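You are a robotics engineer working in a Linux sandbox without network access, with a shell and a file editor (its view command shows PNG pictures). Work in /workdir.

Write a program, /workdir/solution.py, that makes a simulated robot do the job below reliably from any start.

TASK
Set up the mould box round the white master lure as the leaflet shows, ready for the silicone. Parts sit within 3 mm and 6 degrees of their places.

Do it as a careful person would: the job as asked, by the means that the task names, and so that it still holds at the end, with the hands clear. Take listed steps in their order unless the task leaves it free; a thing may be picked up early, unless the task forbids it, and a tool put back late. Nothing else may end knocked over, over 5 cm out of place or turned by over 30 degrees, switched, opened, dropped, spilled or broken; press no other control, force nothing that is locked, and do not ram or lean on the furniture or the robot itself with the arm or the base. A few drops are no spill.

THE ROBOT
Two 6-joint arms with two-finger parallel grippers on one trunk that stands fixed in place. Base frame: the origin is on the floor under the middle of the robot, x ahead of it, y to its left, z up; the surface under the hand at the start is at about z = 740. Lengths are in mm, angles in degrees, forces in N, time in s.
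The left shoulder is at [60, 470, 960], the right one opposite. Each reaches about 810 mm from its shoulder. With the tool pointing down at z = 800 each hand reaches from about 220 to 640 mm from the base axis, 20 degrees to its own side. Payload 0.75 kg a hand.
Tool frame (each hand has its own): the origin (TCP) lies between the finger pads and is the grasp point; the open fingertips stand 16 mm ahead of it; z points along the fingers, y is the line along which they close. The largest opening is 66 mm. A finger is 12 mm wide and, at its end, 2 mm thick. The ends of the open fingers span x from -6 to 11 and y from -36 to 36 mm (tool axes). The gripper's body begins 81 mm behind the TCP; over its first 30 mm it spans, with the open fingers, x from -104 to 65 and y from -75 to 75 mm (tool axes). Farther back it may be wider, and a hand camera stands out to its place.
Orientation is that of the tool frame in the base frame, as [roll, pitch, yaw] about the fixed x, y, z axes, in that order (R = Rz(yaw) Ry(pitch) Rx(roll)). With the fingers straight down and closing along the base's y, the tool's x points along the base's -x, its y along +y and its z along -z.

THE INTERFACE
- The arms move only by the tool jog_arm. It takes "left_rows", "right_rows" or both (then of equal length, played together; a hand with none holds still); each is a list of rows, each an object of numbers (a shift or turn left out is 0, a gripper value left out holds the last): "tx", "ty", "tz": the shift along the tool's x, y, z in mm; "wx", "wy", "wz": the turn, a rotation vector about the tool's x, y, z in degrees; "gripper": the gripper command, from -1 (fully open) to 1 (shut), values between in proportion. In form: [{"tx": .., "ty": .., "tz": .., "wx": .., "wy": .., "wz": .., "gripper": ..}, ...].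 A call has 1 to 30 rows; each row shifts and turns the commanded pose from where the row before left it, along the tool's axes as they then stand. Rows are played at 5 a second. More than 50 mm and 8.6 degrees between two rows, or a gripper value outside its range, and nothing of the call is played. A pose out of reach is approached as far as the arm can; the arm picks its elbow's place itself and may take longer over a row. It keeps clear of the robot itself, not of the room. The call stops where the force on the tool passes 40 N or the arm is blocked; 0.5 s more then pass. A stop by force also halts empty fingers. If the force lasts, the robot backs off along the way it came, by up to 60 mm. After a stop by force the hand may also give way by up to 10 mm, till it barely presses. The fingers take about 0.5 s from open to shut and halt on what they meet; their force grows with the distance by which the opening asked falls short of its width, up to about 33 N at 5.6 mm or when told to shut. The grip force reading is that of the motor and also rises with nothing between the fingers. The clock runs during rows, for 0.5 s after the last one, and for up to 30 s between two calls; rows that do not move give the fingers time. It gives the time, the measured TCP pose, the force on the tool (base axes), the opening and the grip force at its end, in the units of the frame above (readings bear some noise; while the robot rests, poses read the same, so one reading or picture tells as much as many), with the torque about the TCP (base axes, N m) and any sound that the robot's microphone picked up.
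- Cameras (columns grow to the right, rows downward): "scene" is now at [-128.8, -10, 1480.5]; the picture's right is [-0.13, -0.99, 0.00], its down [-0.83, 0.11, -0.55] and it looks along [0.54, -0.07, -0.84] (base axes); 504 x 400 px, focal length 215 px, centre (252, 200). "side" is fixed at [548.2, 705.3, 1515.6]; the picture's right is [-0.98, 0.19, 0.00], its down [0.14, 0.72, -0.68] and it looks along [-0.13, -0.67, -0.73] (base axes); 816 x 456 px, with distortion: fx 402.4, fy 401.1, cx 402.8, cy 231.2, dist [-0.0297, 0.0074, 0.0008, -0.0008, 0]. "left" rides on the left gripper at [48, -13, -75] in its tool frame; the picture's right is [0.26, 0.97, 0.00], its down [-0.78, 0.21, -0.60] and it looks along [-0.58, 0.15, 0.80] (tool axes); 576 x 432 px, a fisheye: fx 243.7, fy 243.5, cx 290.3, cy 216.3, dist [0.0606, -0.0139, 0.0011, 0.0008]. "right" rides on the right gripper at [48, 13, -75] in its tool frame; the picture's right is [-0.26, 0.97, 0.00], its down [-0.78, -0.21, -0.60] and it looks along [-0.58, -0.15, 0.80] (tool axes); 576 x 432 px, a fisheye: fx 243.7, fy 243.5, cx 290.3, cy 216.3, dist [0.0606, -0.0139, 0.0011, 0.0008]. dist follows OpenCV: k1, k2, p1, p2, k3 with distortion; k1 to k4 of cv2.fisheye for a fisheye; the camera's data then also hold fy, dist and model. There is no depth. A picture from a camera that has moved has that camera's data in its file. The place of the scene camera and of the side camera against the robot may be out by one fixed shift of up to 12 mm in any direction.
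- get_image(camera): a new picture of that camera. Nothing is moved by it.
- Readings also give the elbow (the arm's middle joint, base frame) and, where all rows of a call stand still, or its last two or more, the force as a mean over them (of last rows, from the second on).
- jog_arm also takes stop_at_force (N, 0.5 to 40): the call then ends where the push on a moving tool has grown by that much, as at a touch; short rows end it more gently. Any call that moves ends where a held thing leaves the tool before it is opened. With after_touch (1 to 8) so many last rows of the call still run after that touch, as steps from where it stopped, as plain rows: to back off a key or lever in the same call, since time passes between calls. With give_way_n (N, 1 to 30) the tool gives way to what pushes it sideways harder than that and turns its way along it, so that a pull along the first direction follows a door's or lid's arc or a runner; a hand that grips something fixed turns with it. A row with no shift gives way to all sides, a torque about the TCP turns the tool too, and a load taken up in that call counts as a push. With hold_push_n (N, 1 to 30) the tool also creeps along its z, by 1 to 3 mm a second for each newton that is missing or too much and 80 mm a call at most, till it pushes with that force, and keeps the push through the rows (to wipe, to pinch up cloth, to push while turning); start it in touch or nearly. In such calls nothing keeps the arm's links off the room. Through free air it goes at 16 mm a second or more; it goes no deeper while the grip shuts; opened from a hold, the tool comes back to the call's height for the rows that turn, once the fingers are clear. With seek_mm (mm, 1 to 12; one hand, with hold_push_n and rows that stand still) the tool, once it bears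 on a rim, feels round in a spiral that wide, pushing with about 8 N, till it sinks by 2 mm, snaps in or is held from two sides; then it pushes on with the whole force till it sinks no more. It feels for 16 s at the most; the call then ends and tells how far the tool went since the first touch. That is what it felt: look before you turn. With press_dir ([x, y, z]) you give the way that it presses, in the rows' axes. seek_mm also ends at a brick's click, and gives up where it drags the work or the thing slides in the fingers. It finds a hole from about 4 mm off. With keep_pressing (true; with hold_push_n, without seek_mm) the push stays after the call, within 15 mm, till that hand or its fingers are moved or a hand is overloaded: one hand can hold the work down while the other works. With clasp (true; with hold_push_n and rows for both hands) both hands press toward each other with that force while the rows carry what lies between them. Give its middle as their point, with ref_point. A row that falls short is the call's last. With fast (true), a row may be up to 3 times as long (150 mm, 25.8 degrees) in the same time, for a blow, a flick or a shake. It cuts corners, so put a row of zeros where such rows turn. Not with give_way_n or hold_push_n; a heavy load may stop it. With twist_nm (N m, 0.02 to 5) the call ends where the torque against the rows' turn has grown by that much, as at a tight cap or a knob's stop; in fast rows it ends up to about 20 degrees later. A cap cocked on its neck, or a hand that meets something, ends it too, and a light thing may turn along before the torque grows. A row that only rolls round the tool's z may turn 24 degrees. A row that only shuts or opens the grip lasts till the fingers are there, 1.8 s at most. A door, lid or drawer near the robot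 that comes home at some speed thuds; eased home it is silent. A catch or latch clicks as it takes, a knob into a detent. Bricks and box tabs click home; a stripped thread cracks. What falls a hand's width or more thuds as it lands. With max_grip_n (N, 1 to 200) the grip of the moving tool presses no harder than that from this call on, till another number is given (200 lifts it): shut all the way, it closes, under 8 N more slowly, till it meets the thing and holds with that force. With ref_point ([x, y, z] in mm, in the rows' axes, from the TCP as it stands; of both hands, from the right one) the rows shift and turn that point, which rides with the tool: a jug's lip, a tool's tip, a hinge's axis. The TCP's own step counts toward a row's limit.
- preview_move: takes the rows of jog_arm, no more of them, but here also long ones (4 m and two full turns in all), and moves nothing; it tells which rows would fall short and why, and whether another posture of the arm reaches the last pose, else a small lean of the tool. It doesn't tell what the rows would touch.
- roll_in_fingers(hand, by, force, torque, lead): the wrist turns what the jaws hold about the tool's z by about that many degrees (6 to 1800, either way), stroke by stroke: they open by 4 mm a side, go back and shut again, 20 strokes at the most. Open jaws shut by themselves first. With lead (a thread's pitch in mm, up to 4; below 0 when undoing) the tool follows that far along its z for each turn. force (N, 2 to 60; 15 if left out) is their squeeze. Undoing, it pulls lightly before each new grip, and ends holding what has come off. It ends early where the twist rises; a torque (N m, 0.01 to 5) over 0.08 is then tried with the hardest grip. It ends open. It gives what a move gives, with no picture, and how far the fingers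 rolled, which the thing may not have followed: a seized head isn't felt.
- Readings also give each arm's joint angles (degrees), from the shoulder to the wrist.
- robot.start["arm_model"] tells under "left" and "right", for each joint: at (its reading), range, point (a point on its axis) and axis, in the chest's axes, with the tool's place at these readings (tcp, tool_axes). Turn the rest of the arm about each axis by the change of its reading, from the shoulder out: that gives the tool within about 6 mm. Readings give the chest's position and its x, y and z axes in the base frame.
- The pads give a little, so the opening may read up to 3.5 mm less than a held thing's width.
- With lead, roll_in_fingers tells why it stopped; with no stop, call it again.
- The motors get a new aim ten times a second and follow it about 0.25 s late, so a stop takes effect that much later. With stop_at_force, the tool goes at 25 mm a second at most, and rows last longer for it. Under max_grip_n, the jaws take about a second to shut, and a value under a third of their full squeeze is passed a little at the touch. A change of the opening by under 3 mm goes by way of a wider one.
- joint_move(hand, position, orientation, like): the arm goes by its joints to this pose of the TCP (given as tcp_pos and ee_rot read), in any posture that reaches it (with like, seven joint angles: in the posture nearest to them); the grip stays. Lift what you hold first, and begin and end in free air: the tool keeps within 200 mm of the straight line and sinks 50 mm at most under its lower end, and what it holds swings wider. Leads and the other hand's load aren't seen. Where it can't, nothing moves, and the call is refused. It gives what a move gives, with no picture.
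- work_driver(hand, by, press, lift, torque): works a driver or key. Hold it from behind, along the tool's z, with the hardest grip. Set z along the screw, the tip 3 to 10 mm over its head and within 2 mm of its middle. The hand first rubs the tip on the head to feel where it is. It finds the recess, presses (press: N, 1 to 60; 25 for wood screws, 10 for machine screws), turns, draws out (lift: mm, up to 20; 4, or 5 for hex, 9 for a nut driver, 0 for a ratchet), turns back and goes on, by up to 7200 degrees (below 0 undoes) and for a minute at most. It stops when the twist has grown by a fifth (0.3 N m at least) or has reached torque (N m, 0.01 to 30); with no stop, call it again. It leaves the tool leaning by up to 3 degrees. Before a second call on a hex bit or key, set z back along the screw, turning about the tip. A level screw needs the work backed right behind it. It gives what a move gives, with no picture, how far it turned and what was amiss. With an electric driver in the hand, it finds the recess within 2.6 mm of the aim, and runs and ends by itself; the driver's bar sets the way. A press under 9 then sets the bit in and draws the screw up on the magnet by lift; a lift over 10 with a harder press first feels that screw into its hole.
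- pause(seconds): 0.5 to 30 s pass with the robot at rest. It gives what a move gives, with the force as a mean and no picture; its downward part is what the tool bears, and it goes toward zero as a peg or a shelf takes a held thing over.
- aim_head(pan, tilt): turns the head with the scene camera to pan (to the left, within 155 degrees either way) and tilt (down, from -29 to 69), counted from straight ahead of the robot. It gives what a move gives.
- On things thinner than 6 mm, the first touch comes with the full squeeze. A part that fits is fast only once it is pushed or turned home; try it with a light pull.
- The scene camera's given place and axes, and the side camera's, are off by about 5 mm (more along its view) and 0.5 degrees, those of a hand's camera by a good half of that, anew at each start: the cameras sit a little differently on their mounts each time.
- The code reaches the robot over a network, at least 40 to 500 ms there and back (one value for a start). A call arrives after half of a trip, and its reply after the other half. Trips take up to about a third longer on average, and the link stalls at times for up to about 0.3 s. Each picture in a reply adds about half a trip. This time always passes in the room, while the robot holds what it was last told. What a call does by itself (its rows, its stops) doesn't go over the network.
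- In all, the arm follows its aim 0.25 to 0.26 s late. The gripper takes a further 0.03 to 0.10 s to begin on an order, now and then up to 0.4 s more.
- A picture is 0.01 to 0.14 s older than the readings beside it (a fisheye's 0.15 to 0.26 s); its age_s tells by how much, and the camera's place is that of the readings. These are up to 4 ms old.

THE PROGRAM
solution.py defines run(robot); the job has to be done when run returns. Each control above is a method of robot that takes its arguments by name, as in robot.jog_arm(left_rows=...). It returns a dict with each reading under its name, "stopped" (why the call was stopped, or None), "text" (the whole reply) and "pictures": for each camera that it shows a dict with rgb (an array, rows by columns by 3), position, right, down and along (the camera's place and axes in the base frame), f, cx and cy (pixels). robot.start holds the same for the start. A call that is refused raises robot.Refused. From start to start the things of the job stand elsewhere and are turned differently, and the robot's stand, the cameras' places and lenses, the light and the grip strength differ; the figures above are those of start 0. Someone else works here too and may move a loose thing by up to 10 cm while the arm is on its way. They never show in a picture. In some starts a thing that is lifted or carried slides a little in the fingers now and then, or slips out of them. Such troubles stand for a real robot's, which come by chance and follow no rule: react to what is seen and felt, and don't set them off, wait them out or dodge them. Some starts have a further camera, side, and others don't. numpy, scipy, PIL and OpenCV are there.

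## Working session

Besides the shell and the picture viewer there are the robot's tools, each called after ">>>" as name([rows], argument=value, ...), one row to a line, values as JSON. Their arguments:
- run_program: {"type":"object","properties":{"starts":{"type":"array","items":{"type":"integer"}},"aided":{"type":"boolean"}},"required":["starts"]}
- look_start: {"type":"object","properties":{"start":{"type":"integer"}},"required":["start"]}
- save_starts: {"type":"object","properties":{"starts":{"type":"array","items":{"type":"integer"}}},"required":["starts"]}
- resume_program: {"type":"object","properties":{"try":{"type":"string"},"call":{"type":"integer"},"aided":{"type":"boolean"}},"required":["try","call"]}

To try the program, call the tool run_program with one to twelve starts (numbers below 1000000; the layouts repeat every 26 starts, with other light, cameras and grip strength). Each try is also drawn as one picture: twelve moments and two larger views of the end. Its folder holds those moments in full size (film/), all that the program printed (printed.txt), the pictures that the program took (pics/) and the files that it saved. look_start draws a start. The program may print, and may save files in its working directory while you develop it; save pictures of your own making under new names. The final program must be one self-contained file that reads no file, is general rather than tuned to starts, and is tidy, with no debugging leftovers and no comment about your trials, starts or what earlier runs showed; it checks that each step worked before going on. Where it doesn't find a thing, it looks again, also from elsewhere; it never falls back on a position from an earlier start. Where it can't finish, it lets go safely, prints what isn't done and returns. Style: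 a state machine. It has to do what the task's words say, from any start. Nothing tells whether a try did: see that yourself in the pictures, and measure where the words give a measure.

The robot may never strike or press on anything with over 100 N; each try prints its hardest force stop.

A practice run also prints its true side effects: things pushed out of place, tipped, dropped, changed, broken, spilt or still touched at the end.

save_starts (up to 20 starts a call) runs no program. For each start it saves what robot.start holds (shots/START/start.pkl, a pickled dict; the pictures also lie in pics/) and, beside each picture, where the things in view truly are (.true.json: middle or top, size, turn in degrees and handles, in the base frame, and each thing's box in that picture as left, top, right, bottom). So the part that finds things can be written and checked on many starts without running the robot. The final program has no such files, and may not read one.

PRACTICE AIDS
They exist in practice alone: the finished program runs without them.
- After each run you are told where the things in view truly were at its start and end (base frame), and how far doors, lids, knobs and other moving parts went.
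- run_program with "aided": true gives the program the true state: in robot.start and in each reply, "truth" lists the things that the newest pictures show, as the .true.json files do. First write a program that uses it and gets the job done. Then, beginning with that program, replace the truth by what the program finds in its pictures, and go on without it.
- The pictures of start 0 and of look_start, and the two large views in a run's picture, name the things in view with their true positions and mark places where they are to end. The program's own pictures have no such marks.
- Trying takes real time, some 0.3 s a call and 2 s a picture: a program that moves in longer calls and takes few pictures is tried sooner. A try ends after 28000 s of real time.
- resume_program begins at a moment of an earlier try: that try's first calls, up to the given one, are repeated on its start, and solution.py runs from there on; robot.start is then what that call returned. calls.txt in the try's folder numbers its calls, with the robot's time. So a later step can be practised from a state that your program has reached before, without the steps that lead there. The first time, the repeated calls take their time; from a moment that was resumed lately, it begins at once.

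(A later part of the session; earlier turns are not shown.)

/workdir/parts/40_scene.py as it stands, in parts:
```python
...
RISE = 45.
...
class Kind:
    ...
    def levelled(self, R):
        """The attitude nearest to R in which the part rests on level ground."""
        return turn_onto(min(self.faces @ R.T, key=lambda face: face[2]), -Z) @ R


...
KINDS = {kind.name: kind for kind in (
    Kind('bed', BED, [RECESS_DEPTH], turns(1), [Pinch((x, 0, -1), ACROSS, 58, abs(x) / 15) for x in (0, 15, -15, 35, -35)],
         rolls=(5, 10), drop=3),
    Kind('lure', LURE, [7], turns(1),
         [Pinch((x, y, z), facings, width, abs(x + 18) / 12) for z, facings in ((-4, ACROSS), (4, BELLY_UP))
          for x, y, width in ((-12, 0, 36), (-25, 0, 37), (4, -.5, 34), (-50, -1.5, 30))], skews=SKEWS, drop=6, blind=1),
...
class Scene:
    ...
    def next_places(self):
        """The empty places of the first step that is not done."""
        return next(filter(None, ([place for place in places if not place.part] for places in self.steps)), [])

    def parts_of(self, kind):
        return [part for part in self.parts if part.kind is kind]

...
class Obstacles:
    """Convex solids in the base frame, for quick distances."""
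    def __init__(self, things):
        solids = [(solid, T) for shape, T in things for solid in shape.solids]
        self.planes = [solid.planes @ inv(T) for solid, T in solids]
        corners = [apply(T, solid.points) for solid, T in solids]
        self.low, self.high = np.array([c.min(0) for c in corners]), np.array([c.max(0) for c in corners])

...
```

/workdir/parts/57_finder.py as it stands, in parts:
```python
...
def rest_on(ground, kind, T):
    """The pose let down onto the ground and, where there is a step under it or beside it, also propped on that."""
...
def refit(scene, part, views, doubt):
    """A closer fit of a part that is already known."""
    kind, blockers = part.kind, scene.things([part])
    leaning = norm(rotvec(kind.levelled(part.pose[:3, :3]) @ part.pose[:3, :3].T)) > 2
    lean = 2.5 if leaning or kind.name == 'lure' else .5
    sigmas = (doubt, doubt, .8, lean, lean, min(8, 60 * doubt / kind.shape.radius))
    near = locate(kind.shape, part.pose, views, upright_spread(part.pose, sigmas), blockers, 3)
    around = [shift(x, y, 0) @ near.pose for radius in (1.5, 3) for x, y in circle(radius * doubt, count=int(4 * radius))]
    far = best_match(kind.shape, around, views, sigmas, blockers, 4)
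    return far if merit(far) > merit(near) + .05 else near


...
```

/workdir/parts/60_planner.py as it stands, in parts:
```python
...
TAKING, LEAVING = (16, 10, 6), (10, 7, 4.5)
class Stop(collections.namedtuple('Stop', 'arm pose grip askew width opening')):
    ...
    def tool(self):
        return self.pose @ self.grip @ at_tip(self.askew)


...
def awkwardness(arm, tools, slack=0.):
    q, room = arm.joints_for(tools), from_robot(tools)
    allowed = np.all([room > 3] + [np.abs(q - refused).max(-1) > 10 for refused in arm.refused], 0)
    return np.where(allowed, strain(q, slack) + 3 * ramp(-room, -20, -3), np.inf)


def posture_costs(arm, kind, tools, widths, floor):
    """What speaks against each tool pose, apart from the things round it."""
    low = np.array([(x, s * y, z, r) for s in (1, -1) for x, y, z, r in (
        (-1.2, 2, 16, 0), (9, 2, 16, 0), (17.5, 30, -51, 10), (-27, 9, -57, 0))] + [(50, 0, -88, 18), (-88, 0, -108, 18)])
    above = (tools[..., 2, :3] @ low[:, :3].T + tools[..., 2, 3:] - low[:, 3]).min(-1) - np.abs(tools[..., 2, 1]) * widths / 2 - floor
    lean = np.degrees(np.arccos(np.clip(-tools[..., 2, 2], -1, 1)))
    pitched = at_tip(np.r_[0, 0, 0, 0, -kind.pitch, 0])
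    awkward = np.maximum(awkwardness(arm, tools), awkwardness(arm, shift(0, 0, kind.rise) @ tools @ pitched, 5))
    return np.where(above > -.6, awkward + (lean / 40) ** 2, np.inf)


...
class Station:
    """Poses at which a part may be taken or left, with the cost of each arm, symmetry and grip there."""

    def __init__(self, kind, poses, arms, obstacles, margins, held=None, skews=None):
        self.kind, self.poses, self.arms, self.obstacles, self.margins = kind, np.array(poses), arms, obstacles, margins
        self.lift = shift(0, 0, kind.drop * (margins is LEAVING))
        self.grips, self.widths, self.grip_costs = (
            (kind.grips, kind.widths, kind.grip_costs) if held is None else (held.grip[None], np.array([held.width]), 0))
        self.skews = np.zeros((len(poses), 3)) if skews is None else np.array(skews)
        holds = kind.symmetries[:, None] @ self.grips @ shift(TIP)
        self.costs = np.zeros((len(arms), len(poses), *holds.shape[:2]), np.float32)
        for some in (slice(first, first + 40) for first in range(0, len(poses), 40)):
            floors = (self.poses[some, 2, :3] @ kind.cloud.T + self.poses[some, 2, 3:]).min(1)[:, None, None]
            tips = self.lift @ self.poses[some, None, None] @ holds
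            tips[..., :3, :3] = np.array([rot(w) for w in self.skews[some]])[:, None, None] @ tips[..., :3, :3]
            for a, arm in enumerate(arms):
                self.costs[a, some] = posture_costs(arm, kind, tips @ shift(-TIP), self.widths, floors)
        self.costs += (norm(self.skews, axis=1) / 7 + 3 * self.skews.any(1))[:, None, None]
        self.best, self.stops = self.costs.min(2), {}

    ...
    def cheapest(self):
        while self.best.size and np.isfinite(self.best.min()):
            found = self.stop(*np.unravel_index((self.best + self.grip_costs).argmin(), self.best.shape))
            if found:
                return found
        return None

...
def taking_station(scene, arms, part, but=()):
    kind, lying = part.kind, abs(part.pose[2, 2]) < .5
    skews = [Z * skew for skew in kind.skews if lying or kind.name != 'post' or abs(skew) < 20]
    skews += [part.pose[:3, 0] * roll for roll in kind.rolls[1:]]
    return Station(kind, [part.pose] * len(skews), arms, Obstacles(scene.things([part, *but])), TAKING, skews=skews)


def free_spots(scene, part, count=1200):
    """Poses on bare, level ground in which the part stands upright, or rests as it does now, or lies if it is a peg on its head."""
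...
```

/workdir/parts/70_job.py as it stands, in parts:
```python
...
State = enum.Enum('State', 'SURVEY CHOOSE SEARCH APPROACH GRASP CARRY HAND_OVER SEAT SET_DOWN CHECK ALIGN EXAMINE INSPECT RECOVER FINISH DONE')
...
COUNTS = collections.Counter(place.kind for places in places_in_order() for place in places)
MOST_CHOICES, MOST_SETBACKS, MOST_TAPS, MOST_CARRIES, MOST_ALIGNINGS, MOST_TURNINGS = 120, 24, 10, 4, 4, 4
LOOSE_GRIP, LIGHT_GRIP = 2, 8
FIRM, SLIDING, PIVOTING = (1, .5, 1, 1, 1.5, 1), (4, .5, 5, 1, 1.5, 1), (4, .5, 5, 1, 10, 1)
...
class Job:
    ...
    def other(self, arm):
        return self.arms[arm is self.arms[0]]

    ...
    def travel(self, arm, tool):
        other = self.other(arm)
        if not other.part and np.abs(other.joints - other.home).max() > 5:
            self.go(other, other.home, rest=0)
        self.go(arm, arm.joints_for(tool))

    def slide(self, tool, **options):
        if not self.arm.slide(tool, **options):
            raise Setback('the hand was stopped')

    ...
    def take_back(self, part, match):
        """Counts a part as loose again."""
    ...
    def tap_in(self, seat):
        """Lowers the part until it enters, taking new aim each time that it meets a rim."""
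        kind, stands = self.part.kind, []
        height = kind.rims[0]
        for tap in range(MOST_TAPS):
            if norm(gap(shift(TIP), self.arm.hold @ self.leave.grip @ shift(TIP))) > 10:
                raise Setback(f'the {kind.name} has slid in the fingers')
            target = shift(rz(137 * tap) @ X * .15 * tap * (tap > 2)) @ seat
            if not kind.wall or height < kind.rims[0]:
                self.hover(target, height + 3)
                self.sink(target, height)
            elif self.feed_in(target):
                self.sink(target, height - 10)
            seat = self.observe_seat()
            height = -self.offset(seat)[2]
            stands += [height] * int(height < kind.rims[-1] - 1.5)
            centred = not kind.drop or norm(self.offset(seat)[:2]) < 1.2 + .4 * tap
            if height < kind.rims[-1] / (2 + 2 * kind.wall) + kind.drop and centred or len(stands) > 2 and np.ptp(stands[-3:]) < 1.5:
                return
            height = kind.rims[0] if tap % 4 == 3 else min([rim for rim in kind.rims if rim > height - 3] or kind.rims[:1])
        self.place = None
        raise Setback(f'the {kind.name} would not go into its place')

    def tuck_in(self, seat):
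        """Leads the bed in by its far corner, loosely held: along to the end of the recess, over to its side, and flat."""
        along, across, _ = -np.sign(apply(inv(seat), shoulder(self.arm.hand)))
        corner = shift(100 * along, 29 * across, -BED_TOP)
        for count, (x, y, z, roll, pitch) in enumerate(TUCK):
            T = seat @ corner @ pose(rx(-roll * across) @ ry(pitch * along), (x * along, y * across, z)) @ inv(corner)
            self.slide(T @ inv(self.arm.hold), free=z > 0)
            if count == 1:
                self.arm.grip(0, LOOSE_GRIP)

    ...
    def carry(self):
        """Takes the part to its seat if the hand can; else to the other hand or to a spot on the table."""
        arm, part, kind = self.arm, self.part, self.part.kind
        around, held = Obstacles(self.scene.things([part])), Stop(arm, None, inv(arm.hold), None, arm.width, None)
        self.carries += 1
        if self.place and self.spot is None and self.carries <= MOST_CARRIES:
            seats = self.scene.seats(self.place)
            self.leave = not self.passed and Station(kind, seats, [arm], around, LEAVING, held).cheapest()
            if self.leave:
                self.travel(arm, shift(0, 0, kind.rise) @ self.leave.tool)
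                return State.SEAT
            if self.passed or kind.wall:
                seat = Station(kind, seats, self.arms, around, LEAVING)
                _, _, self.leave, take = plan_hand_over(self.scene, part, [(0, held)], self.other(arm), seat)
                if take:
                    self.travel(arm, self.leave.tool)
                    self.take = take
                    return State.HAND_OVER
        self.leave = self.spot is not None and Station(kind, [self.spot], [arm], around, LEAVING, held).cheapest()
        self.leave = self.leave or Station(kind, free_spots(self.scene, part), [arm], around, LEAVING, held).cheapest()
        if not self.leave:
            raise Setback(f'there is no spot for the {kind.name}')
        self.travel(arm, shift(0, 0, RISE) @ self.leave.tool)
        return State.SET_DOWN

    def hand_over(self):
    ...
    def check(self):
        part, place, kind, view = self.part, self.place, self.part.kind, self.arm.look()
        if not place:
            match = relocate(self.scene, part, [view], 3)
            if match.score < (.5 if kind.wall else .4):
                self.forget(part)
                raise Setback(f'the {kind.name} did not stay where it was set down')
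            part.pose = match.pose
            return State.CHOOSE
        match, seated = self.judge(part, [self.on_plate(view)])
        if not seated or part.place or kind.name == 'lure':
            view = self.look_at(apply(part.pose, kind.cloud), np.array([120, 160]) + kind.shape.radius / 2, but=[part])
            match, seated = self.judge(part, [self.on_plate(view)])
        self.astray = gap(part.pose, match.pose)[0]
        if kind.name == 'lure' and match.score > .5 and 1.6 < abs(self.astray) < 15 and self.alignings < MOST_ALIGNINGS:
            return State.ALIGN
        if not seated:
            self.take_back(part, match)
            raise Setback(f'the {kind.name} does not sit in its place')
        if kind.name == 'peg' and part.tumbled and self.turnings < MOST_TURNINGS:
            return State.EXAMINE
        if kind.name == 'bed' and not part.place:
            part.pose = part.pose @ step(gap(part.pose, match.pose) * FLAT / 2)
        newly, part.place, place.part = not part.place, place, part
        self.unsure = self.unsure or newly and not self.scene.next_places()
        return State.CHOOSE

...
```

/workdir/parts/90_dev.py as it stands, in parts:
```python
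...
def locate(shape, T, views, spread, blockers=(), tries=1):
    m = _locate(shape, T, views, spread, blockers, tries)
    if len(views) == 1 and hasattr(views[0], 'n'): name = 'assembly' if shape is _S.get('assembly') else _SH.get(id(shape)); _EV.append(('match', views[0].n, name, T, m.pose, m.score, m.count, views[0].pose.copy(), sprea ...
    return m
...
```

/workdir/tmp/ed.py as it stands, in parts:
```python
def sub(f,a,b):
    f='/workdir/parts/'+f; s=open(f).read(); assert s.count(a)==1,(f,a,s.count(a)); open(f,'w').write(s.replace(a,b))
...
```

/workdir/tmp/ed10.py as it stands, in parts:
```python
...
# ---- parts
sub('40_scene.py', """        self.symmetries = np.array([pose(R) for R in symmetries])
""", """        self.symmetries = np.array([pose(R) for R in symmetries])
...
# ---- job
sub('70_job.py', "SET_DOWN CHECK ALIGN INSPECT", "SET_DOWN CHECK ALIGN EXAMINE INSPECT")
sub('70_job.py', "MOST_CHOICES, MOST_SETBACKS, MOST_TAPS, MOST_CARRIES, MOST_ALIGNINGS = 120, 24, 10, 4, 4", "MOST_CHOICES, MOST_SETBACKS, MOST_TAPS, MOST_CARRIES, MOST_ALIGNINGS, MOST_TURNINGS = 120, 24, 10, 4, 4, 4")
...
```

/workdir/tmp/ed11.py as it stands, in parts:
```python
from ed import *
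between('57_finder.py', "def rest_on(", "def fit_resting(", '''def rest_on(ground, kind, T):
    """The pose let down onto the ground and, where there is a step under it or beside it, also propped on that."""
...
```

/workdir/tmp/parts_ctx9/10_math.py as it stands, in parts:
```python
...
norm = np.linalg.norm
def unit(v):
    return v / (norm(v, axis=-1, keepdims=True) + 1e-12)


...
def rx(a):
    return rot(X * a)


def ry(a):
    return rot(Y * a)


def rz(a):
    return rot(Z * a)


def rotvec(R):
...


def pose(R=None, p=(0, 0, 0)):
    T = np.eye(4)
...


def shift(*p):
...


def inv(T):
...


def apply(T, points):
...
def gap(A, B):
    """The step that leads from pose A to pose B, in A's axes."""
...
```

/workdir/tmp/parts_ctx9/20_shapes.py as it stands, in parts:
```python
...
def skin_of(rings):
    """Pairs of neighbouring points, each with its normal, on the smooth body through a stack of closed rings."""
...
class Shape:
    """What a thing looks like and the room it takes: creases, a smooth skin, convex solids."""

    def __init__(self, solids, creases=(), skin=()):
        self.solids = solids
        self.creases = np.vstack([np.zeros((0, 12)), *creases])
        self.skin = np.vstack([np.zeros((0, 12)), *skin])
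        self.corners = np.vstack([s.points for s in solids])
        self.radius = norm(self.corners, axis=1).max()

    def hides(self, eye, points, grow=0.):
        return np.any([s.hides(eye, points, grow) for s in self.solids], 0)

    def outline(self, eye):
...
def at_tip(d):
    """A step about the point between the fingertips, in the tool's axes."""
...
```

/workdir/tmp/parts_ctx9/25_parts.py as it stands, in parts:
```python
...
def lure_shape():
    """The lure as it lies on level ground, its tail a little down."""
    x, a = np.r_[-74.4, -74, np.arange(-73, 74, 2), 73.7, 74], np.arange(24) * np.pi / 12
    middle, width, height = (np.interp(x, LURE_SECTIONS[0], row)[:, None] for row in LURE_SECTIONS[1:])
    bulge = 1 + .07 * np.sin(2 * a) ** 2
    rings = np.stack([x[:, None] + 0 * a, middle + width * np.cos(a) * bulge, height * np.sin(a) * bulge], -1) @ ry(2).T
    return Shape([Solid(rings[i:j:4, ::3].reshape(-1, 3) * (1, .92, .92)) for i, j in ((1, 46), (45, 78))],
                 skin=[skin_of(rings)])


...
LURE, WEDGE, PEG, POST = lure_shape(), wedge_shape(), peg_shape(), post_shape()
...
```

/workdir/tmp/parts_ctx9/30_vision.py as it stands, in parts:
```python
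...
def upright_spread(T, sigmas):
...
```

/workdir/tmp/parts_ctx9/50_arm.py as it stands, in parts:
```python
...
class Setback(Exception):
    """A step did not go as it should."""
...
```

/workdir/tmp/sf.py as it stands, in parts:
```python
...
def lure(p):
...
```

```bash
cd /workdir && for s in 37 42 70 48 50 7 15 19; do echo "== $s"; grep -E "tuck|CHECK bed|judge bed|SETBACK" runs/019_start$s/log.txt | head -24 | cut -c1-190; done
```

```text
== 37
 171.9 c65 CARRY SETBACK there is no spot for the bed p24
 176.2 c67 CARRY SETBACK there is no spot for the bed p24
 179.1 c69 CARRY SETBACK there is no spot for the bed p24
 182.1 c71 CARRY SETBACK there is no spot for the bed p24
 185.1 c73 CARRY SETBACK there is no spot for the bed p24
 188.1 c75 CARRY SETBACK there is no spot for the bed p24
 191.1 c77 CARRY SETBACK there is no spot for the bed p24
 194.3 c79 CARRY SETBACK there is no spot for the bed p24
 197.4 c81 CARRY SETBACK there is no spot for the bed p24
 200.4 c83 CARRY SETBACK there is no spot for the bed p24
 203.1 c85 CARRY SETBACK there is no spot for the bed p24
 206.1 c87 CARRY SETBACK there is no spot for the bed p24
 209.2 c89 CARRY SETBACK there is no spot for the bed p24
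 212.2 c91 CARRY SETBACK there is no spot for the bed p24
 215.1 c93 CARRY SETBACK there is no spot for the bed p24
 218.1 c95 CARRY SETBACK there is no spot for the bed p24
 221.0 c97 CARRY SETBACK there is no spot for the bed p24
 224.0 c99 CARRY SETBACK there is no spot for the bed p24
 226.9 c101 CARRY SETBACK there is no spot for the bed p24
 229.9 c103 CARRY SETBACK there is no spot for the bed p24
 232.7 c105 CARRY SETBACK there is no spot for the bed p24
 235.7 c107 CARRY SETBACK there is no spot for the bed p24
 238.3 c109 CARRY SETBACK there is no spot for the bed p24
 241.2 c111 CARRY SETBACK there is no spot for the bed p24
== 42
 146.2 c57     tuck [ 3.8  2.9 10.8  3.8 -2.1  0.0] F [-13.4, 12.5, -0.4] o 57.7 30.0
 147.2 c58     tuck [ 2.1  2.3  4.5  4.0 -1.8 -0.1] F [-8.2, 7.7, 1.2] o 57.7 30.3
 150.2 c60     tuck [-2.5 -1.0  0.9  3.7 -1.1 -0.3] F [-13.0, 17.3, 3.8] o 58.2 3.0
 151.7 c61     tuck [-4.8 -1.4  1.7  3.1  0.0 -0.6] F [12.3, -14.1, -4.0] o 58.1 2.1
 152.9 c62     tuck [-5.7 -1.1  1.3 -0.0  0.2 -0.5] F [11.4, -12.8, -4.4] o 58.0 2.6
 156.1 c65   judge bed True 0.98/371 [ 0.4 -0.5 -0.2  0.0  0.2  0.0] [ 0.6 -0.0] 0.98/246 TRUE [0.0 0.0 0.0] t0
 156.1 c65 CHECK bed CHOOSE p23 0.98/371 TRUE [-0.2  0.3  0.0] t0
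== 70
 145.1 c57 CHECK bed CHOOSE p21 0.99/303 TRUE [-0.2 -0.1  0.5] t0
 178.5 c73     tuck [ 4.7 -2.0  9.5 -4.1 -2.1 -0.1] F [-17.8, -13.0, -0.2] o 57.6 32.7
 179.8 c74     tuck [ 2.1 -1.2  4.6 -4.0 -1.9  0.0] F [-17.5, -12.8, 0.4] o 57.6 33.0
 182.5 c76     tuck [-1.1 -1.2  1.4 -4.1 -1.4  0.1] F [-15.2, -15.4, 7.5] o 58.1 4.2
 184.0 c77     tuck [-2.5 -0.0  1.6 -3.5 -0.6  0.2] F [-2.8, -2.7, -3.8] o 58.1 4.5
 185.8 c78     tuck [-3.5 -0.1  1.8 -0.5 -0.0 -0.1] F [11.7, 6.2, 0.4] o 58.1 3.0
 189.6 c81   judge bed False 0.91/247 [-2.0  0.8  1.1  0.3  1.3 -0.1] [2.6 1.8] 0.98/146 TRUE [-2.0  1.0  2.0] t3
 200.8 c84   judge bed False 0.90/388 [-0.7  0.4  1.1  0.9  3.4 -0.2] [1.6 2.8] 0.92/157 TRUE [-2.0  1.0  2.0] t3
 200.8 c84 CHECK SETBACK the bed does not sit in its place p28
 256.1 c108     tuck [ 2.4 -3.3 11.0 -3.9 -1.6  0.0] F [-17.0, -12.1, 0.8] o 57.6 32.8
 257.3 c109     tuck [ 2.6 -2.1  4.0 -3.9 -2.0  0.1] F [-16.7, -12.9, 0.0] o 57.6 32.9
 260.1 c111     tuck [-2.0 -1.0  0.5 -3.8 -1.3  0.1] F [-18.5, -15.9, 3.3] o 58.1 3.4
 261.6 c112     tuck [-4.2  0.8 -0.3 -2.9  0.0  0.4] F [15.6, 11.8, -2.8] o 58.1 3.4
 262.9 c113     tuck [-4.8  0.8 -1.5 -0.1  0.3  0.4] F [15.6, 10.8, -2.8] o 58.1 3.5
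 266.6 c116   judge bed True 0.96/371 [ 0.7  0.4  0.1 -0.0  0.7 -0.0] [0.7 0.6] 0.99/206 TRUE [1.0 1.0 0.0] t0
 266.6 c116 CHECK bed CHOOSE p36 0.96/371 TRUE [0.7 0.8 0.0] t0
== 48
 168.9 c64 CHECK bed CHOOSE p23 0.97/371 TRUE [0.8 1.0 0.4] t0
 201.0 c80     tuck [-5.7  3.5  9.3  4.2  2.2  0.1] F [-17.1, -9.3, -0.2] o 57.6 33.0
 202.1 c81     tuck [-3.3  1.1  4.8  4.0  1.9  0.0] F [-15.2, -9.3, 1.7] o 57.6 33.3
 205.3 c83     tuck [0.7 0.2 1.0 3.7 1.2 0.0] F [-2.7, -3.7, 4.4] o 58.2 3.1
 206.4 c84     tuck [ 1.0 -1.2 -0.3  3.6  0.3  0.5] F [-19.3, -13.0, 9.4] o 58.2 4.1
 208.2 c85     tuck [ 1.4 -1.7 -0.4  0.2  0.2  0.9] F [12.9, 5.8, -2.5] o 59.7 4.5
 211.5 c88   judge bed True 0.97/350 [ 0.3  0.4 -0.2  0.0  0.3  0.0] [0.6 0.0] 0.99/195 TRUE [1.0 0.0 0.0] t0
 211.5 c88 CHECK bed CHOOSE p29 0.97/350 TRUE [ 0.8 -0.2  0.0] t0
 701.6 c374 SEAT SETBACK the peg would not go into its place p103
== 50
 144.3 c62 CHECK bed CHOOSE p23 0.98/297 TRUE [ 0.5  0.1 -0.1] t0
 170.6 c78     tuck [ 4.3 -1.9  9.1 -3.8 -1.9  0.0] F [-16.9, -12.1, 0.6] o 57.6 32.8
 171.5 c79     tuck [ 2.8 -1.6  4.8 -3.9 -2.0  0.1] F [-15.3, -11.7, 1.3] o 57.6 33.4
 174.1 c81     tuck [-3.4 -1.7  0.4 -3.9 -1.0  0.1] F [-18.5, -16.2, 3.1] o 58.3 3.3
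 175.3 c82     tuck [-3.9 -1.3  0.4 -3.4 -0.4  0.3] F [12.6, 12.5, -2.3] o 58.0 3.3
 176.2 c83     tuck [-4.4 -1.4  0.2 -0.8  0.0 -0.1] F [14.2, 11.5, -3.2] o 58.0 2.6
 179.2 c86   judge bed False 0.96/251 [-1.4  1.3  1.1  1.1  1.6  0.0] [2.2 2.2] 0.99/141 TRUE [-1.0  2.0  2.0] t3
 189.3 c89   judge bed False 0.95/394 [-1.5  1.3  1.2  1.5  2.3  0.1] [2.5 2.7] 0.99/218 TRUE [-1.0  2.0  2.0] t3
 189.3 c89 CHECK SETBACK the bed does not sit in its place p30
 231.5 c112     tuck [ 4.5 -1.5  7.6 -4.1 -2.0 -0.1] F [-17.2, -12.2, -0.3] o 57.6 33.1
 232.4 c113     tuck [ 1.8 -1.8  4.5 -4.0 -1.8  0.1] F [-16.1, -12.8, 1.6] o 57.6 32.7
 235.1 c115     tuck [-5.0 -1.7  1.0 -3.9 -0.8  0.2] F [-14.2, -11.5, 2.2] o 58.0 3.2
 236.2 c116     tuck [-5.3 -1.5  1.0 -3.4  0.2  0.1] F [14.4, 13.3, -2.7] o 58.0 3.2
 237.2 c117     tuck [-5.7  0.6 -0.3  0.1  0.4  0.0] F [16.8, 12.8, -3.7] o 58.3 3.8
 240.3 c120   judge bed True 1.00/260 [ 0.6  0.1 -0.0 -0.0  0.2 -0.0] [0.6 0.3] 1.00/139 TRUE [1.0 1.0 0.0] t0
 240.3 c120 CHECK bed CHOOSE p38 1.00/260 TRUE [0.7 0.9 0.0] t0
 933.4 c590 CARRY SETBACK the place is out of reach p167
 935.4 c592 CARRY SETBACK the place is out of reach p167
 937.2 c594 CARRY SETBACK the place is out of reach p167
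 978.3 c617 CHECK SETBACK the lure does not sit in its place p175
 993.8 c624 CHOOSE SETBACK no way was found to move the lure p177
1040.6 c639 CHOOSE SETBACK no way was found to move the lure p182
1088.0 c654 CHOOSE SETBACK no way was found to move the lure p187
1136.4 c670 CHOOSE SETBACK no way was found to move the lure p192
== 7
 141.3 c56     tuck [ 5.3  2.0  8.3  3.8 -2.1  0.2] F [-15.7, 13.2, 1.7] o 57.7 26.1
 142.4 c57     tuck [ 3.3  2.6  4.9  4.1 -1.8 -0.0] F [-9.6, 9.0, 1.2] o 57.7 26.1
 144.7 c59     tuck [-1.2  2.2  1.0  4.0 -1.4 -0.2] F [-13.3, 15.3, 3.0] o 58.0 3.5
 145.8 c60     tuck [-5.3  1.4 -0.7  3.8 -0.2 -0.4] F [-5.5, 4.6, 6.1] o 58.0 3.1
 147.1 c61     tuck [-5.5  1.5 -0.7  0.9 -0.2  0.0] F [12.8, -10.4, -3.2] o 58.3 3.6
 150.4 c64   judge bed False 0.95/371 [-1.4 -0.4  1.3  0.1  2.7  0.1] [2.0 2.8] 0.97/246 TRUE [-1.0 -1.0  2.0] t3
 156.1 c66   judge bed False 0.90/379 [-1.0 -0.7  0.7 -0.1  1.8 -0.1] [1.7 1.9] 1.00/165 TRUE [-1.0 -1.0  2.0] t3
 156.1 c66 CHECK SETBACK the bed does not sit in its place p24
 193.7 c88     tuck [-4.0  2.7  9.1  4.1  2.1 -0.2] F [-16.3, -13.8, -1.0] o 57.7 25.6
 194.8 c89     tuck [-3.4  2.2  4.4  4.3  1.9 -0.3] F [-12.4, -12.7, 2.9] o 57.7 25.9
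 197.2 c91     tuck [ 1.2  0.5  1.3  3.7  1.2 -0.2] F [-15.6, -16.1, 3.7] o 58.0 3.3
 198.4 c92     tuck [ 2.0 -1.3  0.7  3.3  0.5  0.6] F [-12.0, -10.9, 11.4] o 58.0 3.0
 199.7 c93     tuck [ 4.7 -0.9  0.3  0.2  0.2  0.7] F [13.2, 11.9, -0.1] o 58.0 3.7
 202.9 c96   judge bed True 0.95/371 [0.5 0.3 0.1 0.1 0.4 0.0] [0.7 0.5] 0.99/207 TRUE [1.0 0.0 0.0] t0
 202.9 c96 CHECK bed CHOOSE p32 0.95/371 TRUE [ 0.7 -0.2  0.0] t0
 224.4 c107 GRASP SETBACK the hand was stopped p34
== 15
 148.7 c56     tuck [ 4.6  2.1  8.5  4.0 -2.2  0.1] F [-16.0, 15.7, 0.9] o 57.6 33.2
 149.9 c57     tuck [ 2.8  1.8  4.3  3.9 -1.9  0.0] F [-13.1, 15.2, 3.1] o 57.6 32.9
 153.1 c59     tuck [-2.1  0.8  1.0  3.9 -1.0 -0.0] F [-16.3, 18.6, 4.0] o 58.0 3.1
 154.5 c60     tuck [-4.2 -0.9  0.8  3.3 -0.2 -0.7] F [-3.6, 3.7, 9.3] o 58.2 4.3
 156.2 c61     tuck [-5.9 -0.3 -0.3  0.0  0.2 -0.4] F [14.7, -16.5, 0.5] o 58.0 3.6
 159.8 c64   judge bed True 0.98/371 [ 0.5 -0.5 -0.2 -0.0  0.3  0.0] [ 0.7 -0.0] 0.98/255 TRUE [ 1.0 -1.0  0.0] t0
 159.8 c64 CHECK bed CHOOSE p23 0.98/371 TRUE [ 0.8 -0.7  0.0] t0
== 19
 158.3 c57     tuck [-4.6  3.2  6.4  4.0  2.2  0.2] F [-12.4, -10.3, -0.3] o 57.7 33.4
 159.6 c58     tuck [-1.7  1.6  4.4  3.8  1.7  0.2] F [-9.7, -7.8, 3.0] o 57.7 32.8
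 162.4 c60     tuck [1.2 0.2 1.5 3.8 1.3 0.3] F [-13.8, -15.3, 5.7] o 58.1 4.6
 164.4 c61     tuck [ 4.2 -1.5  1.3  3.3 -0.0  0.9] F [-4.2, -4.0, 14.5] o 58.1 3.7
 165.9 c62     tuck [ 5.5 -0.8 -0.5  0.0 -0.0  0.8] F [7.6, 7.0, -0.2] o 58.1 3.5
 169.7 c65   judge bed True 0.97/371 [ 0.4  0.3 -0.1  0.1  0.4  0.0] [0.6 0.2] 0.98/227 TRUE [0.0 0.0 0.0] t0
 169.7 c65 CHECK bed CHOOSE p23 0.97/371 TRUE [-0.2 -0.2  0.0] t0
```

```bash
cd /workdir && sed -n 255,280p parts/60_planner.py; cat tmp/ed.py; cat tmp/p1.py; cat parts/30_vision.py
```

```text
    return np.vstack([tips, apply(arm.hold, arm.part.kind.cloud)]) if arm.part else np.array(tips)


def raised(arm, q, height):
    """The posture straight above q in which all that the hand carries is at least so high."""
    T = arm.tool_at(q)
    lift = height - apply(T, carried_points(arm))[:, 2].min()
    if lift < 3:
        return q
    q = arm.joints_for(shift(0, 0, lift) @ T)
    stretch = max(24 - q[2], 0)
    return np.clip(q + stretch * np.array([0, -.5, 1, 0, -.5, 0]), (-170, -90, 0, -170, 14, -172), (170, 90, 160, 170, 112, 172))


def way_room(obstacles, arm, postures):
    """The least distance from anything that the hand keeps on its way through the postures."""
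    tools = [arm.tool_at(a + (b - a) * share) for a, b in zip(postures, postures[1:])
             for share in np.linspace(0, 1, 2 + int(np.abs(b - a).max() / 2.5))]
    carried = obstacles.distance(np.vstack([apply(T, carried_points(arm)) for T in tools])).min()
    return min(carried, obstacles.from_fingers(tools, arm.opening), obstacles.from_body(arm.hand, tools), from_robot(np.array(tools)).min() + 18)


def route(things, arm, goal):
    """Joint waypoints that lead over all the things to the goal."""
    obstacles, ways = Obstacles(things), []
    ends = min(way_room(obstacles, arm, [q, q]) for q in (arm.joints, goal))
def sub(f,a,b):
    f='/workdir/parts/'+f; s=open(f).read(); assert s.count(a)==1,(f,a,s.count(a)); open(f,'w').write(s.replace(a,b))
def between(f,a,b,new):
    f='/workdir/parts/'+f; s=open(f).read(); i=s.index(a); j=s.index(b,i) if b else len(s); open(f,'w').write(s[:i]+new+s[j:])
from off import *
import json
from scipy.spatial.transform import Rotation
def truth(s):
    T={}
    for c in ['side','scene','left','right']:
        for t in json.load(open(f'/workdir/shots/{s}/pics/000_{c}.true.json'))['things']: T[(t['name'],tuple(t['centre']))]=t
    return list(T.values())
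KN={'parting bed':'bed','master lure':'lure','sprue wedge':'wedge','brass key peg':'peg','grooved corner post':'post','long mould wall':'long wall','short mould wall':'short wall'}
def tpose(t): return pose(rz(t['yaw'])@(ry(90) if t['tilt']>60 else np.eye(3)),t['centre'])
def scene_of(s):
    T=truth(s); sc=Scene(); pl=[t for t in T if t['name']=='mould plate'][0]
    if os.path.exists('fix%d.pkl'%s):
        F=pickle.load(open('fix%d.pkl'%s,'rb')); sc.fixtures|={n:(dict(LANDMARKS,room=ROOM,leaflet=LEAFLET)[n],F[n][1]) for n in F}
    else:
        L=[t for t in T if 'long' in t['name']]; L.sort(key=lambda t:t['centre'][0]); y=L[0]['yaw']+90
        sc.fixtures|={'room':(ROOM,shift(247,-720,740)),'walls board':(WALLS_BOARD,pose(rz(y),(*L[0]['centre'][:2],749))@shift(-50,0,0))}
    sc.fixtures['plate']=(PLATE,pose(rz(pl['yaw']),(*pl['centre'][:2],TABLE+PLATE_TOP)))
    sc.parts=[Part(KN[t['name']],tpose(t)) for t in T if t['name'] in KN]
    return sc
def desc(x):
    d=apply(x.grip,TIP); return '%s%d@%d'%(x.arm.hand[0],angle(x.grip[:3,2],-Z)*np.sign(-x.grip[0,2]+1e-9),d[0])+('s%.0f'%norm(x.askew) if x.askew.any() else '')
def carry_out(sc,arms,e):
    """follows an errand as the job would; returns a description"""
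    part,place,stop=e.part,e.place,e.take; txt=desc(stop); passed=e.passed
    if e.spot is not None: part.pose=e.spot; return txt+'v',False
    around=Obstacles(sc.things([part]))
    for _ in range(3):
        direct=not passed and Station(part.kind,sc.seats(place),[stop.arm],around,LEAVING,stop).cheapest()
        if direct: part.pose=direct.pose; part.place,place.part=place,part; return txt,True
        other=[a for a in arms if a is not stop.arm][0]
        cost,_,give,take=plan_hand_over(sc,part,[(0,stop)],other,Station(part.kind,sc.seats(place),arms,around,LEAVING))
        if not give: break
        stop.arm.joints=stop.arm.joints_for(give.tool); stop.arm.part,stop.arm.hold,stop.arm.opening=part,inv(give.grip),give.width; other.joints=other.home.copy(); other.opening=take.opening
        try: route(sc.things([part])+stop.arm.things(),other,other.joints_for(drawn_back(other,take.tool)[1]))
        except Setback: txt+=' NOROUTE'
        stop.arm.part=None; stop.arm.joints=stop.arm.joints_for(drawn_back(stop.arm,give.tool)[1]); stop.arm.opening=give.opening
        other.joints=other.joints_for(take.tool); other.part,other.hold=part,inv(take.grip)
        try: route(sc.things([part])+other.things(),stop.arm,stop.arm.home)
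        except Setback: txt+=' NOHOME'
        other.part=None
        stop,passed=take,False; txt+='>%s(%.0f)'%(desc(take),cost)
    part.pose=sc.seats(place)[0]; part.place,place.part=place,part; return txt+' STUCK',True
if __name__=='__main__':
  st=pickle.load(open('/workdir/shots/0/start.pkl','rb')); arms=[Arm(Fake(st),h) for h in HANDS]
  for s in map(int,sys.argv[1:]):
    sc=scene_of(s); txt=[]; t0=time.time()
    for places in sc.steps:
        k=places[0].kind; w=[]
        while any(p.part is None for p in places):
            loose=[p for p in sc.parts if p.kind is k and not p.place]; free=[p for p in places if p.part is None]
            e=plan(sc,arms,loose,free) or plan_clearing(sc,arms,loose[0])
            if e is None or len(w)>12: w.append('NONE'); loose[0].pose=sc.seats(free[0])[0]; loose[0].place,free[0].part=free[0],loose[0]; continue
            d,done=carry_out(sc,arms,e); w.append(('CLEAR-' if not e.place else '')+(d if k.wall else d[0]+'v'*(not done)+'>'*d.count('>')))
        txt.append(k.name[:4]+' '+' '.join(w))
    print(s,'%.0fs'%(time.time()-t0),' | '.join(txt),flush=True)
# ---------------------------------------------------------------- pictures

class View:
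    """A picture with its lens and the camera's pose in the base frame."""

    def __init__(self, picture):
        self.rgb = np.ascontiguousarray(picture['rgb'][..., :3])
        self.focal = np.array([picture['f'], picture.get('fy', picture['f'])])
        self.centre = np.array([picture['cx'], picture['cy']])
        self.fisheye = picture.get('model') == 'fisheye'
        self.dist = np.array(picture.get('dist', np.zeros(4)), float)[:4] * (1, 1, self.fisheye, self.fisheye)
        u, _, vt = np.linalg.svd(np.column_stack([picture['right'], picture['down'], picture['along']]))
        self.pose = pose(u @ vt, picture['position'])
        self.tone = np.log(cv2.GaussianBlur(self.rgb.astype(np.float32), (0, 0), .7) + 40)
        self.arm, self.joints, self.opening, self.mount = None, None, 0., np.eye(4)

    def _stretch(self, t):
        return 1 + np.polyval([*self.dist[::-1], 0], t * t)

    def image_of(self, points):
        """Pixels of points in the camera's own frame."""
        r = np.hypot(points[..., 0], points[..., 1]) + 1e-9
        t = np.arctan2(r, points[..., 2])
        t = np.minimum(t, 1.5) if self.fisheye else np.tan(np.minimum(t, 1.2))
        return points[..., :2] * (t * self._stretch(t) / r)[..., None] * self.focal + self.centre

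    def project(self, points):
        return self.image_of(apply(inv(self.pose), points))

    def rays(self, pixels):
        x = (np.asarray(pixels, float) - self.centre) / self.focal
        t = r = norm(x, axis=-1) + 1e-9
        for _ in range(6):
            t = r / self._stretch(t)
        t = t if self.fisheye else np.arctan(t)
        return np.concatenate([x * (np.sin(t) / r)[..., None], np.cos(t)[..., None]], -1) @ self.pose[:3, :3].T

    def on_plane(self, pixels, z):
        rays = self.rays(pixels)
        return self.eye + rays * ((z - self.eye[2]) / np.minimum(rays[..., 2], -1e-3))[..., None]

    @property
    def eye(self):
        return self.pose[:3, 3]

    @property
    def tool(self):
        return self.pose @ inv(self.mount)

    def colours(self, pixels):
        """Redness, yellowness and lightness at the pixels, as logarithms."""
        red, green, blue = np.moveaxis(np.log(np.exp(sample(self.tone, pixels)) - 30), -1, 0)
        return np.stack([red - green, green - blue, blue], -1)

    def framed(self, pixels, margin=4):
        height, width = self.rgb.shape[:2]
        inside = ((pixels >= margin) & (pixels < (width - 1 - margin, height - 1 - margin))).all(-1)
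        return inside & (norm(pixels - self.centre, axis=-1) < (1.15 * self.focal[0] - margin if self.fisheye else 1e4))

    def sees(self, points, blockers=(), grow=1.2):
        """Which points are in the picture and hidden neither by the fingers nor by the blockers."""
        seen = self.framed(self.project(points))
        for shape, T in [*(finger_poses(self.tool, self.opening) if self.arm else ()), *blockers]:
            if seen.any():
                local = inv(T)
                seen[seen] = ~shape.hides(apply(local, self.eye), apply(local, points[seen]), grow)
        return seen


def sample(image, pixels):
    pixels = pixels.astype(np.float32)
    return cv2.remap(image, pixels[..., 0], pixels[..., 1], cv2.INTER_LINEAR, borderMode=cv2.BORDER_REPLICATE)


class Edges:
    """The edges that a shape at pose T shows in a view, and how they shift with that pose."""

    def __init__(self, view, shape, T, blockers=(), most=500):
        points, along, border = shape.outline(apply(inv(T), view.eye))
        keep = np.flatnonzero(view.sees(apply(T, points), blockers))
        keep = keep[np.linspace(0, len(keep) - 1, min(most, len(keep))).astype(int)]
        points, along, M = points[keep], along[keep], inv(view.pose) @ T
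        self.view, self.points, self.border, self.count = view, points, border[keep], len(keep)
        self.pixels = view.image_of(apply(M, points))
        slopes = np.stack([view.image_of(apply(M, points + .01 * e)) - self.pixels for e in np.eye(3)], -1) / .01
        self.tangent = unit(np.einsum('nij,nj->ni', slopes, along))
        self.normal = self.tangent[:, ::-1] * (1, -1)
        moves = np.einsum('ni,nij->nj', self.normal, slopes)
        self.jacobian = np.hstack([moves, np.radians(np.cross(points, moves))])
        _, cell, crowd = np.unique((self.pixels // 2.5) @ (1, 1e4), return_inverse=True, return_counts=True)
        self.share = 1 / crowd[cell]

    def strength(self, reach):
        """How much the picture changes across each edge, at offsets of half a pixel up to the reach."""
        offsets = np.arange(-reach - 1, reach + 1.01, .5)
        at = self.pixels[:, None] + offsets[:, None] * self.normal[:, None]
        tone = sum(sample(self.view.tone, at + k * self.tangent[:, None]) for k in (-1.3, 0, 1.3)) / 3
        slope = (tone[:, 4:] - tone[:, :-4]) / 2
        grey = slope.mean(2)
        return offsets[2:-2], np.sqrt(grey ** 2 + 4 * ((slope - grey[..., None]) ** 2).mean(2))

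    def nearest(self, reach):
        """Offset and strength of the picture's edge nearest to each of the shape's."""
        offsets, E = self.strength(reach + 1)
        peak = (E[:, 1:-1] >= E[:, :-2]) & (E[:, 1:-1] > E[:, 2:])
        merit = peak * np.minimum(E[:, 1:-1], 2 * CLEAR_EDGE) * np.exp(-(offsets[1:-1] / reach) ** 2)
        k, i = merit.argmax(1) + 1, np.arange(self.count)
        a, b, c = E[i, k - 1], E[i, k], E[i, k + 1]
        return offsets[k] + .25 * (a - c) / np.minimum(a - 2 * b + c, -1e-6), b * (merit.max(1) > 0)


CLEAR_EDGE = .05


class Match:
    """A shape's pose as found in pictures, with how well it is pinned down and borne out."""

    def __init__(self, T, information=np.zeros((6, 6)), score=0., count=0):
        self.pose, self.information, self.score, self.count = T, information, score, count


def search(shape, T, views, spread, blockers=(), scales=(1, .5, .25), count=1500):
    """Tries poses round T, spread as given (columns: one-sigma steps), for the one richest in edges."""
    for scale in scales:
        tries = RNG.normal(size=(count, spread.shape[1])) @ spread.T * scale * RNG.uniform(.3, 1.3, (count, 1))
        tries[0], merit, seen = 0, np.zeros(count), 0
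        for view in views:
            edges = Edges(view, shape, T, blockers, 200)
            if edges.count:
                moved = tries @ edges.jacobian.T
                reach = int(min(45, np.percentile(np.abs(moved[:100]), 98) + 3))
                E = gaussian_filter1d(np.minimum(edges.strength(reach)[1] / (2 * CLEAR_EDGE), 1), max(1, reach / 6), 1)
                index = np.clip(np.round((moved + reach) * 2).astype(int), 0, E.shape[1] - 1)
                merit += E[np.arange(edges.count), index] @ edges.share
                seen += edges.share.sum()
        T = T @ step(tries[merit.argmax()])
    return Match(T, score=merit.max() / (seen + 10), count=seen)


def refine(shape, T, views, spread, blockers=(), reaches=(4, 3, 2, 2), anchor=None):
    """Draws the shape's edges onto the pictures' by robust least squares, within the spread."""
    held = np.zeros(spread.shape[1]) if anchor is None else np.linalg.lstsq(spread, gap(anchor, T), rcond=None)[0]
    for reach in reaches:
        edges = [e for e in (Edges(view, shape, T, blockers) for view in views) if e.count]
        if sum(e.count for e in edges) < 8:
            return Match(T)
        offset, strength = np.hstack([e.nearest(reach) for e in edges])
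        J, share = np.vstack([e.jacobian for e in edges]), np.hstack([e.share for e in edges])
        A, d = J @ spread, np.zeros(spread.shape[1])
        for _ in range(6):
            weight = share * np.minimum(strength / CLEAR_EDGE, 1) ** 2 / (1 + ((offset - A @ d) / (.3 * reach)) ** 2) ** 2
            d = np.linalg.solve(A.T @ (A * weight[:, None]) + np.eye(len(d)), A.T @ (weight * offset) - held)
        T, held = T @ step(spread @ d), held + d
    agrees = (np.abs(offset - A @ d) < .9) * np.minimum(strength / CLEAR_EDGE, 1)
    return Match(T, J.T @ (J * weight[:, None]), np.average(agrees, weights=share), len(agrees))


def locate(shape, T, views, spread, blockers=(), tries=1):
    matches = [refine(shape, search(shape, T, views, spread, blockers).pose, views, spread, blockers, anchor=T)
               for _ in range(tries)]
    return max(matches, key=lambda m: m.score)


def spread_about(T, frame, sigmas):
    """Steps of the pose T that shift it along, and turn it about, the axes of another frame."""
    columns = [gap(T, frame @ step(np.eye(6)[i] * .01) @ inv(frame) @ T) * s / .01 for i, s in enumerate(sigmas) if s]
    return np.array(columns).T


def upright_spread(T, sigmas):
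    return spread_about(T, shift(T[:3, 3]), sigmas)
```

```bash
cd /workdir && cp -r parts tmp/parts_ctx10 && cd tmp && cat > e20.py <<'EOF'
from ed import *
# 1 tuck
sub('70_job.py','''            T = seat @ corner @ pose(rx(-roll * across) @ ry(pitch * along), (x * along, y * across, z)) @ inv(corner)
            self.slide(T @ inv(self.arm.hold), free=z > 0)
''','''            for push in (0, 3, 6, 9):
                T = seat @ corner @ pose(rx(-roll * across) @ ry(pitch * along), (x * along, (y + push) * across, z)) @ inv(corner)
                self.slide(T @ inv(self.arm.hold), free=z > 0)
                if y < 0 or gap(seat, self.arm.tool @ self.arm.hold)[1] * across > .3:
                    break
''')
# 2 drop
sub('60_planner.py','margins, held=None, skews=None):','margins, held=None, skews=None, drop=0):')
sub('60_planner.py','shift(0, 0, kind.drop * (margins is LEAVING))','shift(0, 0, drop + kind.drop * (margins is LEAVING))')
sub('70_job.py','''        self.leave = self.spot is not None and Station(kind, [self.spot], [arm], around, LEAVING, held).cheapest()
        self.leave = self.leave or Station(kind, free_spots(self.scene, part), [arm], around, LEAVING, held).cheapest()
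        if not self.leave:
            raise Setback(f'there is no spot for the {kind.name}')
        self.travel(arm, shift(0, 0, RISE) @ self.leave.tool)
        return State.SET_DOWN
''','''        for drop, planned in itertools.product((0, 4, 8, 14), (True, False)[self.spot is None:]):
            spots = [self.spot] if planned else free_spots(self.scene, part)
            self.leave = Station(kind, spots, [arm], around, LEAVING, held, drop=drop).cheapest()
            if self.leave:
                self.travel(arm, shift(0, 0, RISE) @ self.leave.tool)
                return State.SET_DOWN
        raise Setback(f'there is no spot for the {kind.name}')
''')
# 3 raised
sub('60_planner.py','''    pitched = at_tip(np.r_[0, 0, 0, 0, -kind.pitch, 0])
    awkward = np.maximum(awkwardness(arm, tools), awkwardness(arm, shift(0, 0, kind.rise) @ tools @ pitched, 5))
''','''    lifted = [shift(0, 0, kind.rise) @ tools @ at_tip(np.r_[0, 0, 0, 0, -pitch, 0]) for pitch in {0, kind.pitch}]
    awkward = np.max([awkwardness(arm, tools)] + [awkwardness(arm, over, 5) for over in lifted], 0)
''')
# 4 margin
sub('20_shapes.py','''    """What a thing looks like and the room it takes: creases, a smooth skin, convex solids."""

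    def __init__(self, solids, creases=(), skin=()):
        self.solids = solids
''','''    """What a thing looks like and the room it takes: creases, a smooth skin, convex solids and a berth to be left round them."""

    def __init__(self, solids, creases=(), skin=(), berth=0.):
        self.solids, self.berth = solids, berth
''')
sub('25_parts.py','skin=[skin_of(rings)])','skin=[skin_of(rings)], berth=2.5)')
sub('40_scene.py','''        solids = [(solid, T) for shape, T in things for solid in shape.solids]
        self.planes = [solid.planes @ inv(T) for solid, T in solids]
        corners = [apply(T, solid.points) for solid, T in solids]
''','''        solids = [(solid, T, shape.berth) for shape, T in things for solid in shape.solids]
        self.planes = [solid.planes @ inv(T) - (0, 0, 0, berth) for solid, T, berth in solids]
        corners = [np.vstack([apply(T, solid.points) + side * berth for side in (1, -1)]) for solid, T, berth in solids]
''')
sub('70_job.py','''        self.unsure = self.unsure or newly and not self.scene.next_places()
''','''        if newly and kind.name == 'peg' and all(other.place for other in self.scene.parts_of(kind)):
            self.doubted += [lure for lure in self.scene.parts_of(KINDS['lure']) if lure.place]
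        self.unsure = self.unsure or newly and not self.scene.next_places()
''')
sub('70_job.py','''        if not seated:
            self.take_back(part, match)
''','''        if not seated and part.place and match.score > .5 and not taking_station(self.scene, self.arms, part).cheapest():
            print(f'Not done: the {kind.name} sits badly, where the fingers cannot get at it.')
        elif not seated:
            self.take_back(part, match)
''')
# 5 refit / scan
sub('57_finder.py','''    leaning = norm(rotvec(kind.levelled(part.pose[:3, :3]) @ part.pose[:3, :3].T)) > 2
    lean = 2.5 if leaning or kind.name == 'lure' else .5
    sigmas = (doubt, doubt, .8, lean, lean, min(8, 60 * doubt / kind.shape.radius))
    near = locate(kind.shape, part.pose, views, upright_spread(part.pose, sigmas), blockers, 3)
''','''    level = rest_on(Obstacles(blockers), kind, pose(kind.levelled(part.pose[:3, :3]), part.pose[:3, 3]))[0]
    off = gap(part.pose, level)
    T = level if not part.on and norm(off[:3]) < 3.5 and norm(off[3:]) < 2 else part.pose
    lean = 2.5 if norm(off[3:]) > 2 or kind.name == 'lure' else .5
    sigmas = (doubt, doubt, .8, lean, lean, min(8, 60 * doubt / kind.shape.radius))
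    near = locate(kind.shape, T, views, upright_spread(T, sigmas), blockers, 3)
''')
sub('70_job.py','''        for tap in range(MOST_TAPS):
''','''        for tap, depth in enumerate(TAP_DEPTHS):
''')
sub('70_job.py','''            target = shift(rz(137 * tap) @ X * .15 * tap * (tap > 2)) @ seat
''','''            sight = self.arm.tool[:3, :3] @ unit(self.arm.hold[:3, 3] - self.arm.mount[:3, 3]) * (1, 1, 0)
            target = shift(rz(137 * tap) @ X * .1 * tap * (tap > 2) + sight * depth * PEG.radius / kind.shape.radius) @ seat
''')
sub('70_job.py','''MOST_CHOICES, MOST_SETBACKS, MOST_TAPS, MOST_CARRIES, MOST_ALIGNINGS, MOST_TURNINGS = 120, 24, 10, 4, 4, 4
''','''MOST_CHOICES, MOST_SETBACKS, MOST_CARRIES, MOST_ALIGNINGS, MOST_TURNINGS = 120, 24, 4, 5, 4
# One picture tells a held part's distance worst, so the taps at a seat also try it nearer and farther.
TAP_DEPTHS = (0, 0, 0, 2, -2, 0, 4, -4, 0, 6, -6, 0)
''')
EOF
python3 e20.py && cd .. && ./build.sh "limit=1700" && cd tmp && (timeout 560 python3 p1.py 0 1 2 3 4 5 6 7 8 9 10 11 12 > p1a.txt 2>&1 & timeout 560 python3 p1.py 13 14 15 16 17 18 19 20 21 22 23 24 25 > p1b.txt 2>&1; wait; cut -c1-170 p1a.txt p1b.txt)
```

```text
2401 solution.py
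0 13s bed l | lure lv r | wedg l | peg r r l l | post r r r r | long r0@-60 r0@-60 | shor r-5@0 r0@0
1 14s bed l | lure lv r | wedg l | peg lv lv l l r r | post r r r r | long r0@-60 r0@-60 | shor r-15@0 r0@0
2 17s bed l | lure lv r | wedg l | peg lv lv l r l r | post r r r r | long r0@-60 r0@-60 | shor r-5@0 r0@0
3 12s bed lv r | lure lv r | wedg l | peg l r r l | post r r l r | long r0@-60 r0@-60 | shor r40@16>l-25@0(2) r0@0
4 19s bed l | lure lv r | wedg l | peg lv l l r r | post r r r r | long r0@-60 r0@-60 | shor r-25@0 r0@0
5 4s bed l | lure l | wedg r | peg l l l l | post r r r r | long r0@-60 r0@-60 | shor r-5@0 r0@0
6 13s bed lv r | lure lv r | wedg rv r | peg l l r r | post r r r r | long r-5@-60 r0@-60 | shor r25@16>l-30@0(2) r0@0
7 8s bed l | lure r | wedg r | peg l l l l | post rv r l r r | long r-15@-60 r0@-60 | shor r25@16>l-30@0(2) r0@0
8 6s bed r | lure l | wedg l | peg l r l l | post r r r r | long r-5@-60 r0@-60 | shor r40@16>l-25@0(2) r0@0
9 12s bed l | lure l | wedg l | peg lv l r l l | post rv l l r r | long r-25@-60>l-25@-60(1) r0@-60 | shor r-15@0 r-5@0
10 17s bed r | lure lv r | wedg l | peg lv l l r r | post r r r r | long r0@-60 r0@-60 | shor r-25@0 r0@0
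11 22s bed lv r | lure lv r | wedg l | peg lv r l r r | post r r l r | long r-10@-60 r0@-60 | shor r25@16>l-30@0(2) r0@0
12 9s bed l | lure l | wedg l | peg r l l l | post r r l r | long r-30@-60>l-20@-60(1) r-15@-60 | shor r-25@0 r-15@0
13 16s bed r | lure lv r | wedg l | peg r r l l | post r r r r | long r-5@-60 r0@-60 | shor r-25@0 r0@0
14 20s bed l | lure l | wedg lv r | peg lv lv l l r r | post r r r r | long r-20@-60>l-30@-60(2) r0@-60 | shor r-15@0 r-5@0
15 10s bed l | lure l | wedg l | peg lv lv l l r r | post l r r r | long r0@-60 r0@-60 | shor r-35@8 r0@0
16 24s bed l | lure l | wedg lv r | peg lv r l r l | post r l r r | long r-10@-60 r0@-60 | shor r25@16>l-30@0(2) r0@0
17 11s bed l | lure lv l | wedg l | peg r l l l | post r r r r | long r-30@-60>l-20@-60(1) r0@-60 | shor r-20@0 r-10@0
18 19s bed lv r | lure r | wedg lv r | peg l l l l | post rv r l r r | long r-15@-60 r-5@-60 | shor r40@16>l-25@0(2) r0@0
19 7s bed r | lure lv r | wedg lv l | peg l r l l | post l r r r | long r0@-60 r0@-60 | shor r-45@8 r0@0
20 10s bed r | lure r | wedg r | peg l l r r | post rv r r r r | long r0@-60 r0@-60 | shor r-5@0 r0@0
21 13s bed l | lure lv r | wedg lv r | peg l l l l | post r r r r | long r-25@-60>l-25@-60(1) r0@-60 | shor r-20@0 r-5@0
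22 18s bed lv r | lure lv lv r | wedg lv r | peg lv l l r r | post rv r r r r | long r5@-60s8 r-15@-60 | shor r-25@0 r0@0
23 14s bed l | lure lv r | wedg lv r | peg lv l l r r | post r l r r | long r-15@-60 r0@-60 | shor r-40@8 r0@0
24 38s bed lv r | lure lv r | wedg r | peg l r r NONE | post r r r CLEAR-rv rv l | long r-10@-60 r-5@-60 | shor r20@16>l-35@0(4) r0@0
25 12s bed r | lure l | wedg lv r | peg lv r l l r | post r r r r | long r-10@-60 r0@-60 | shor r-25@0 r0@0
```

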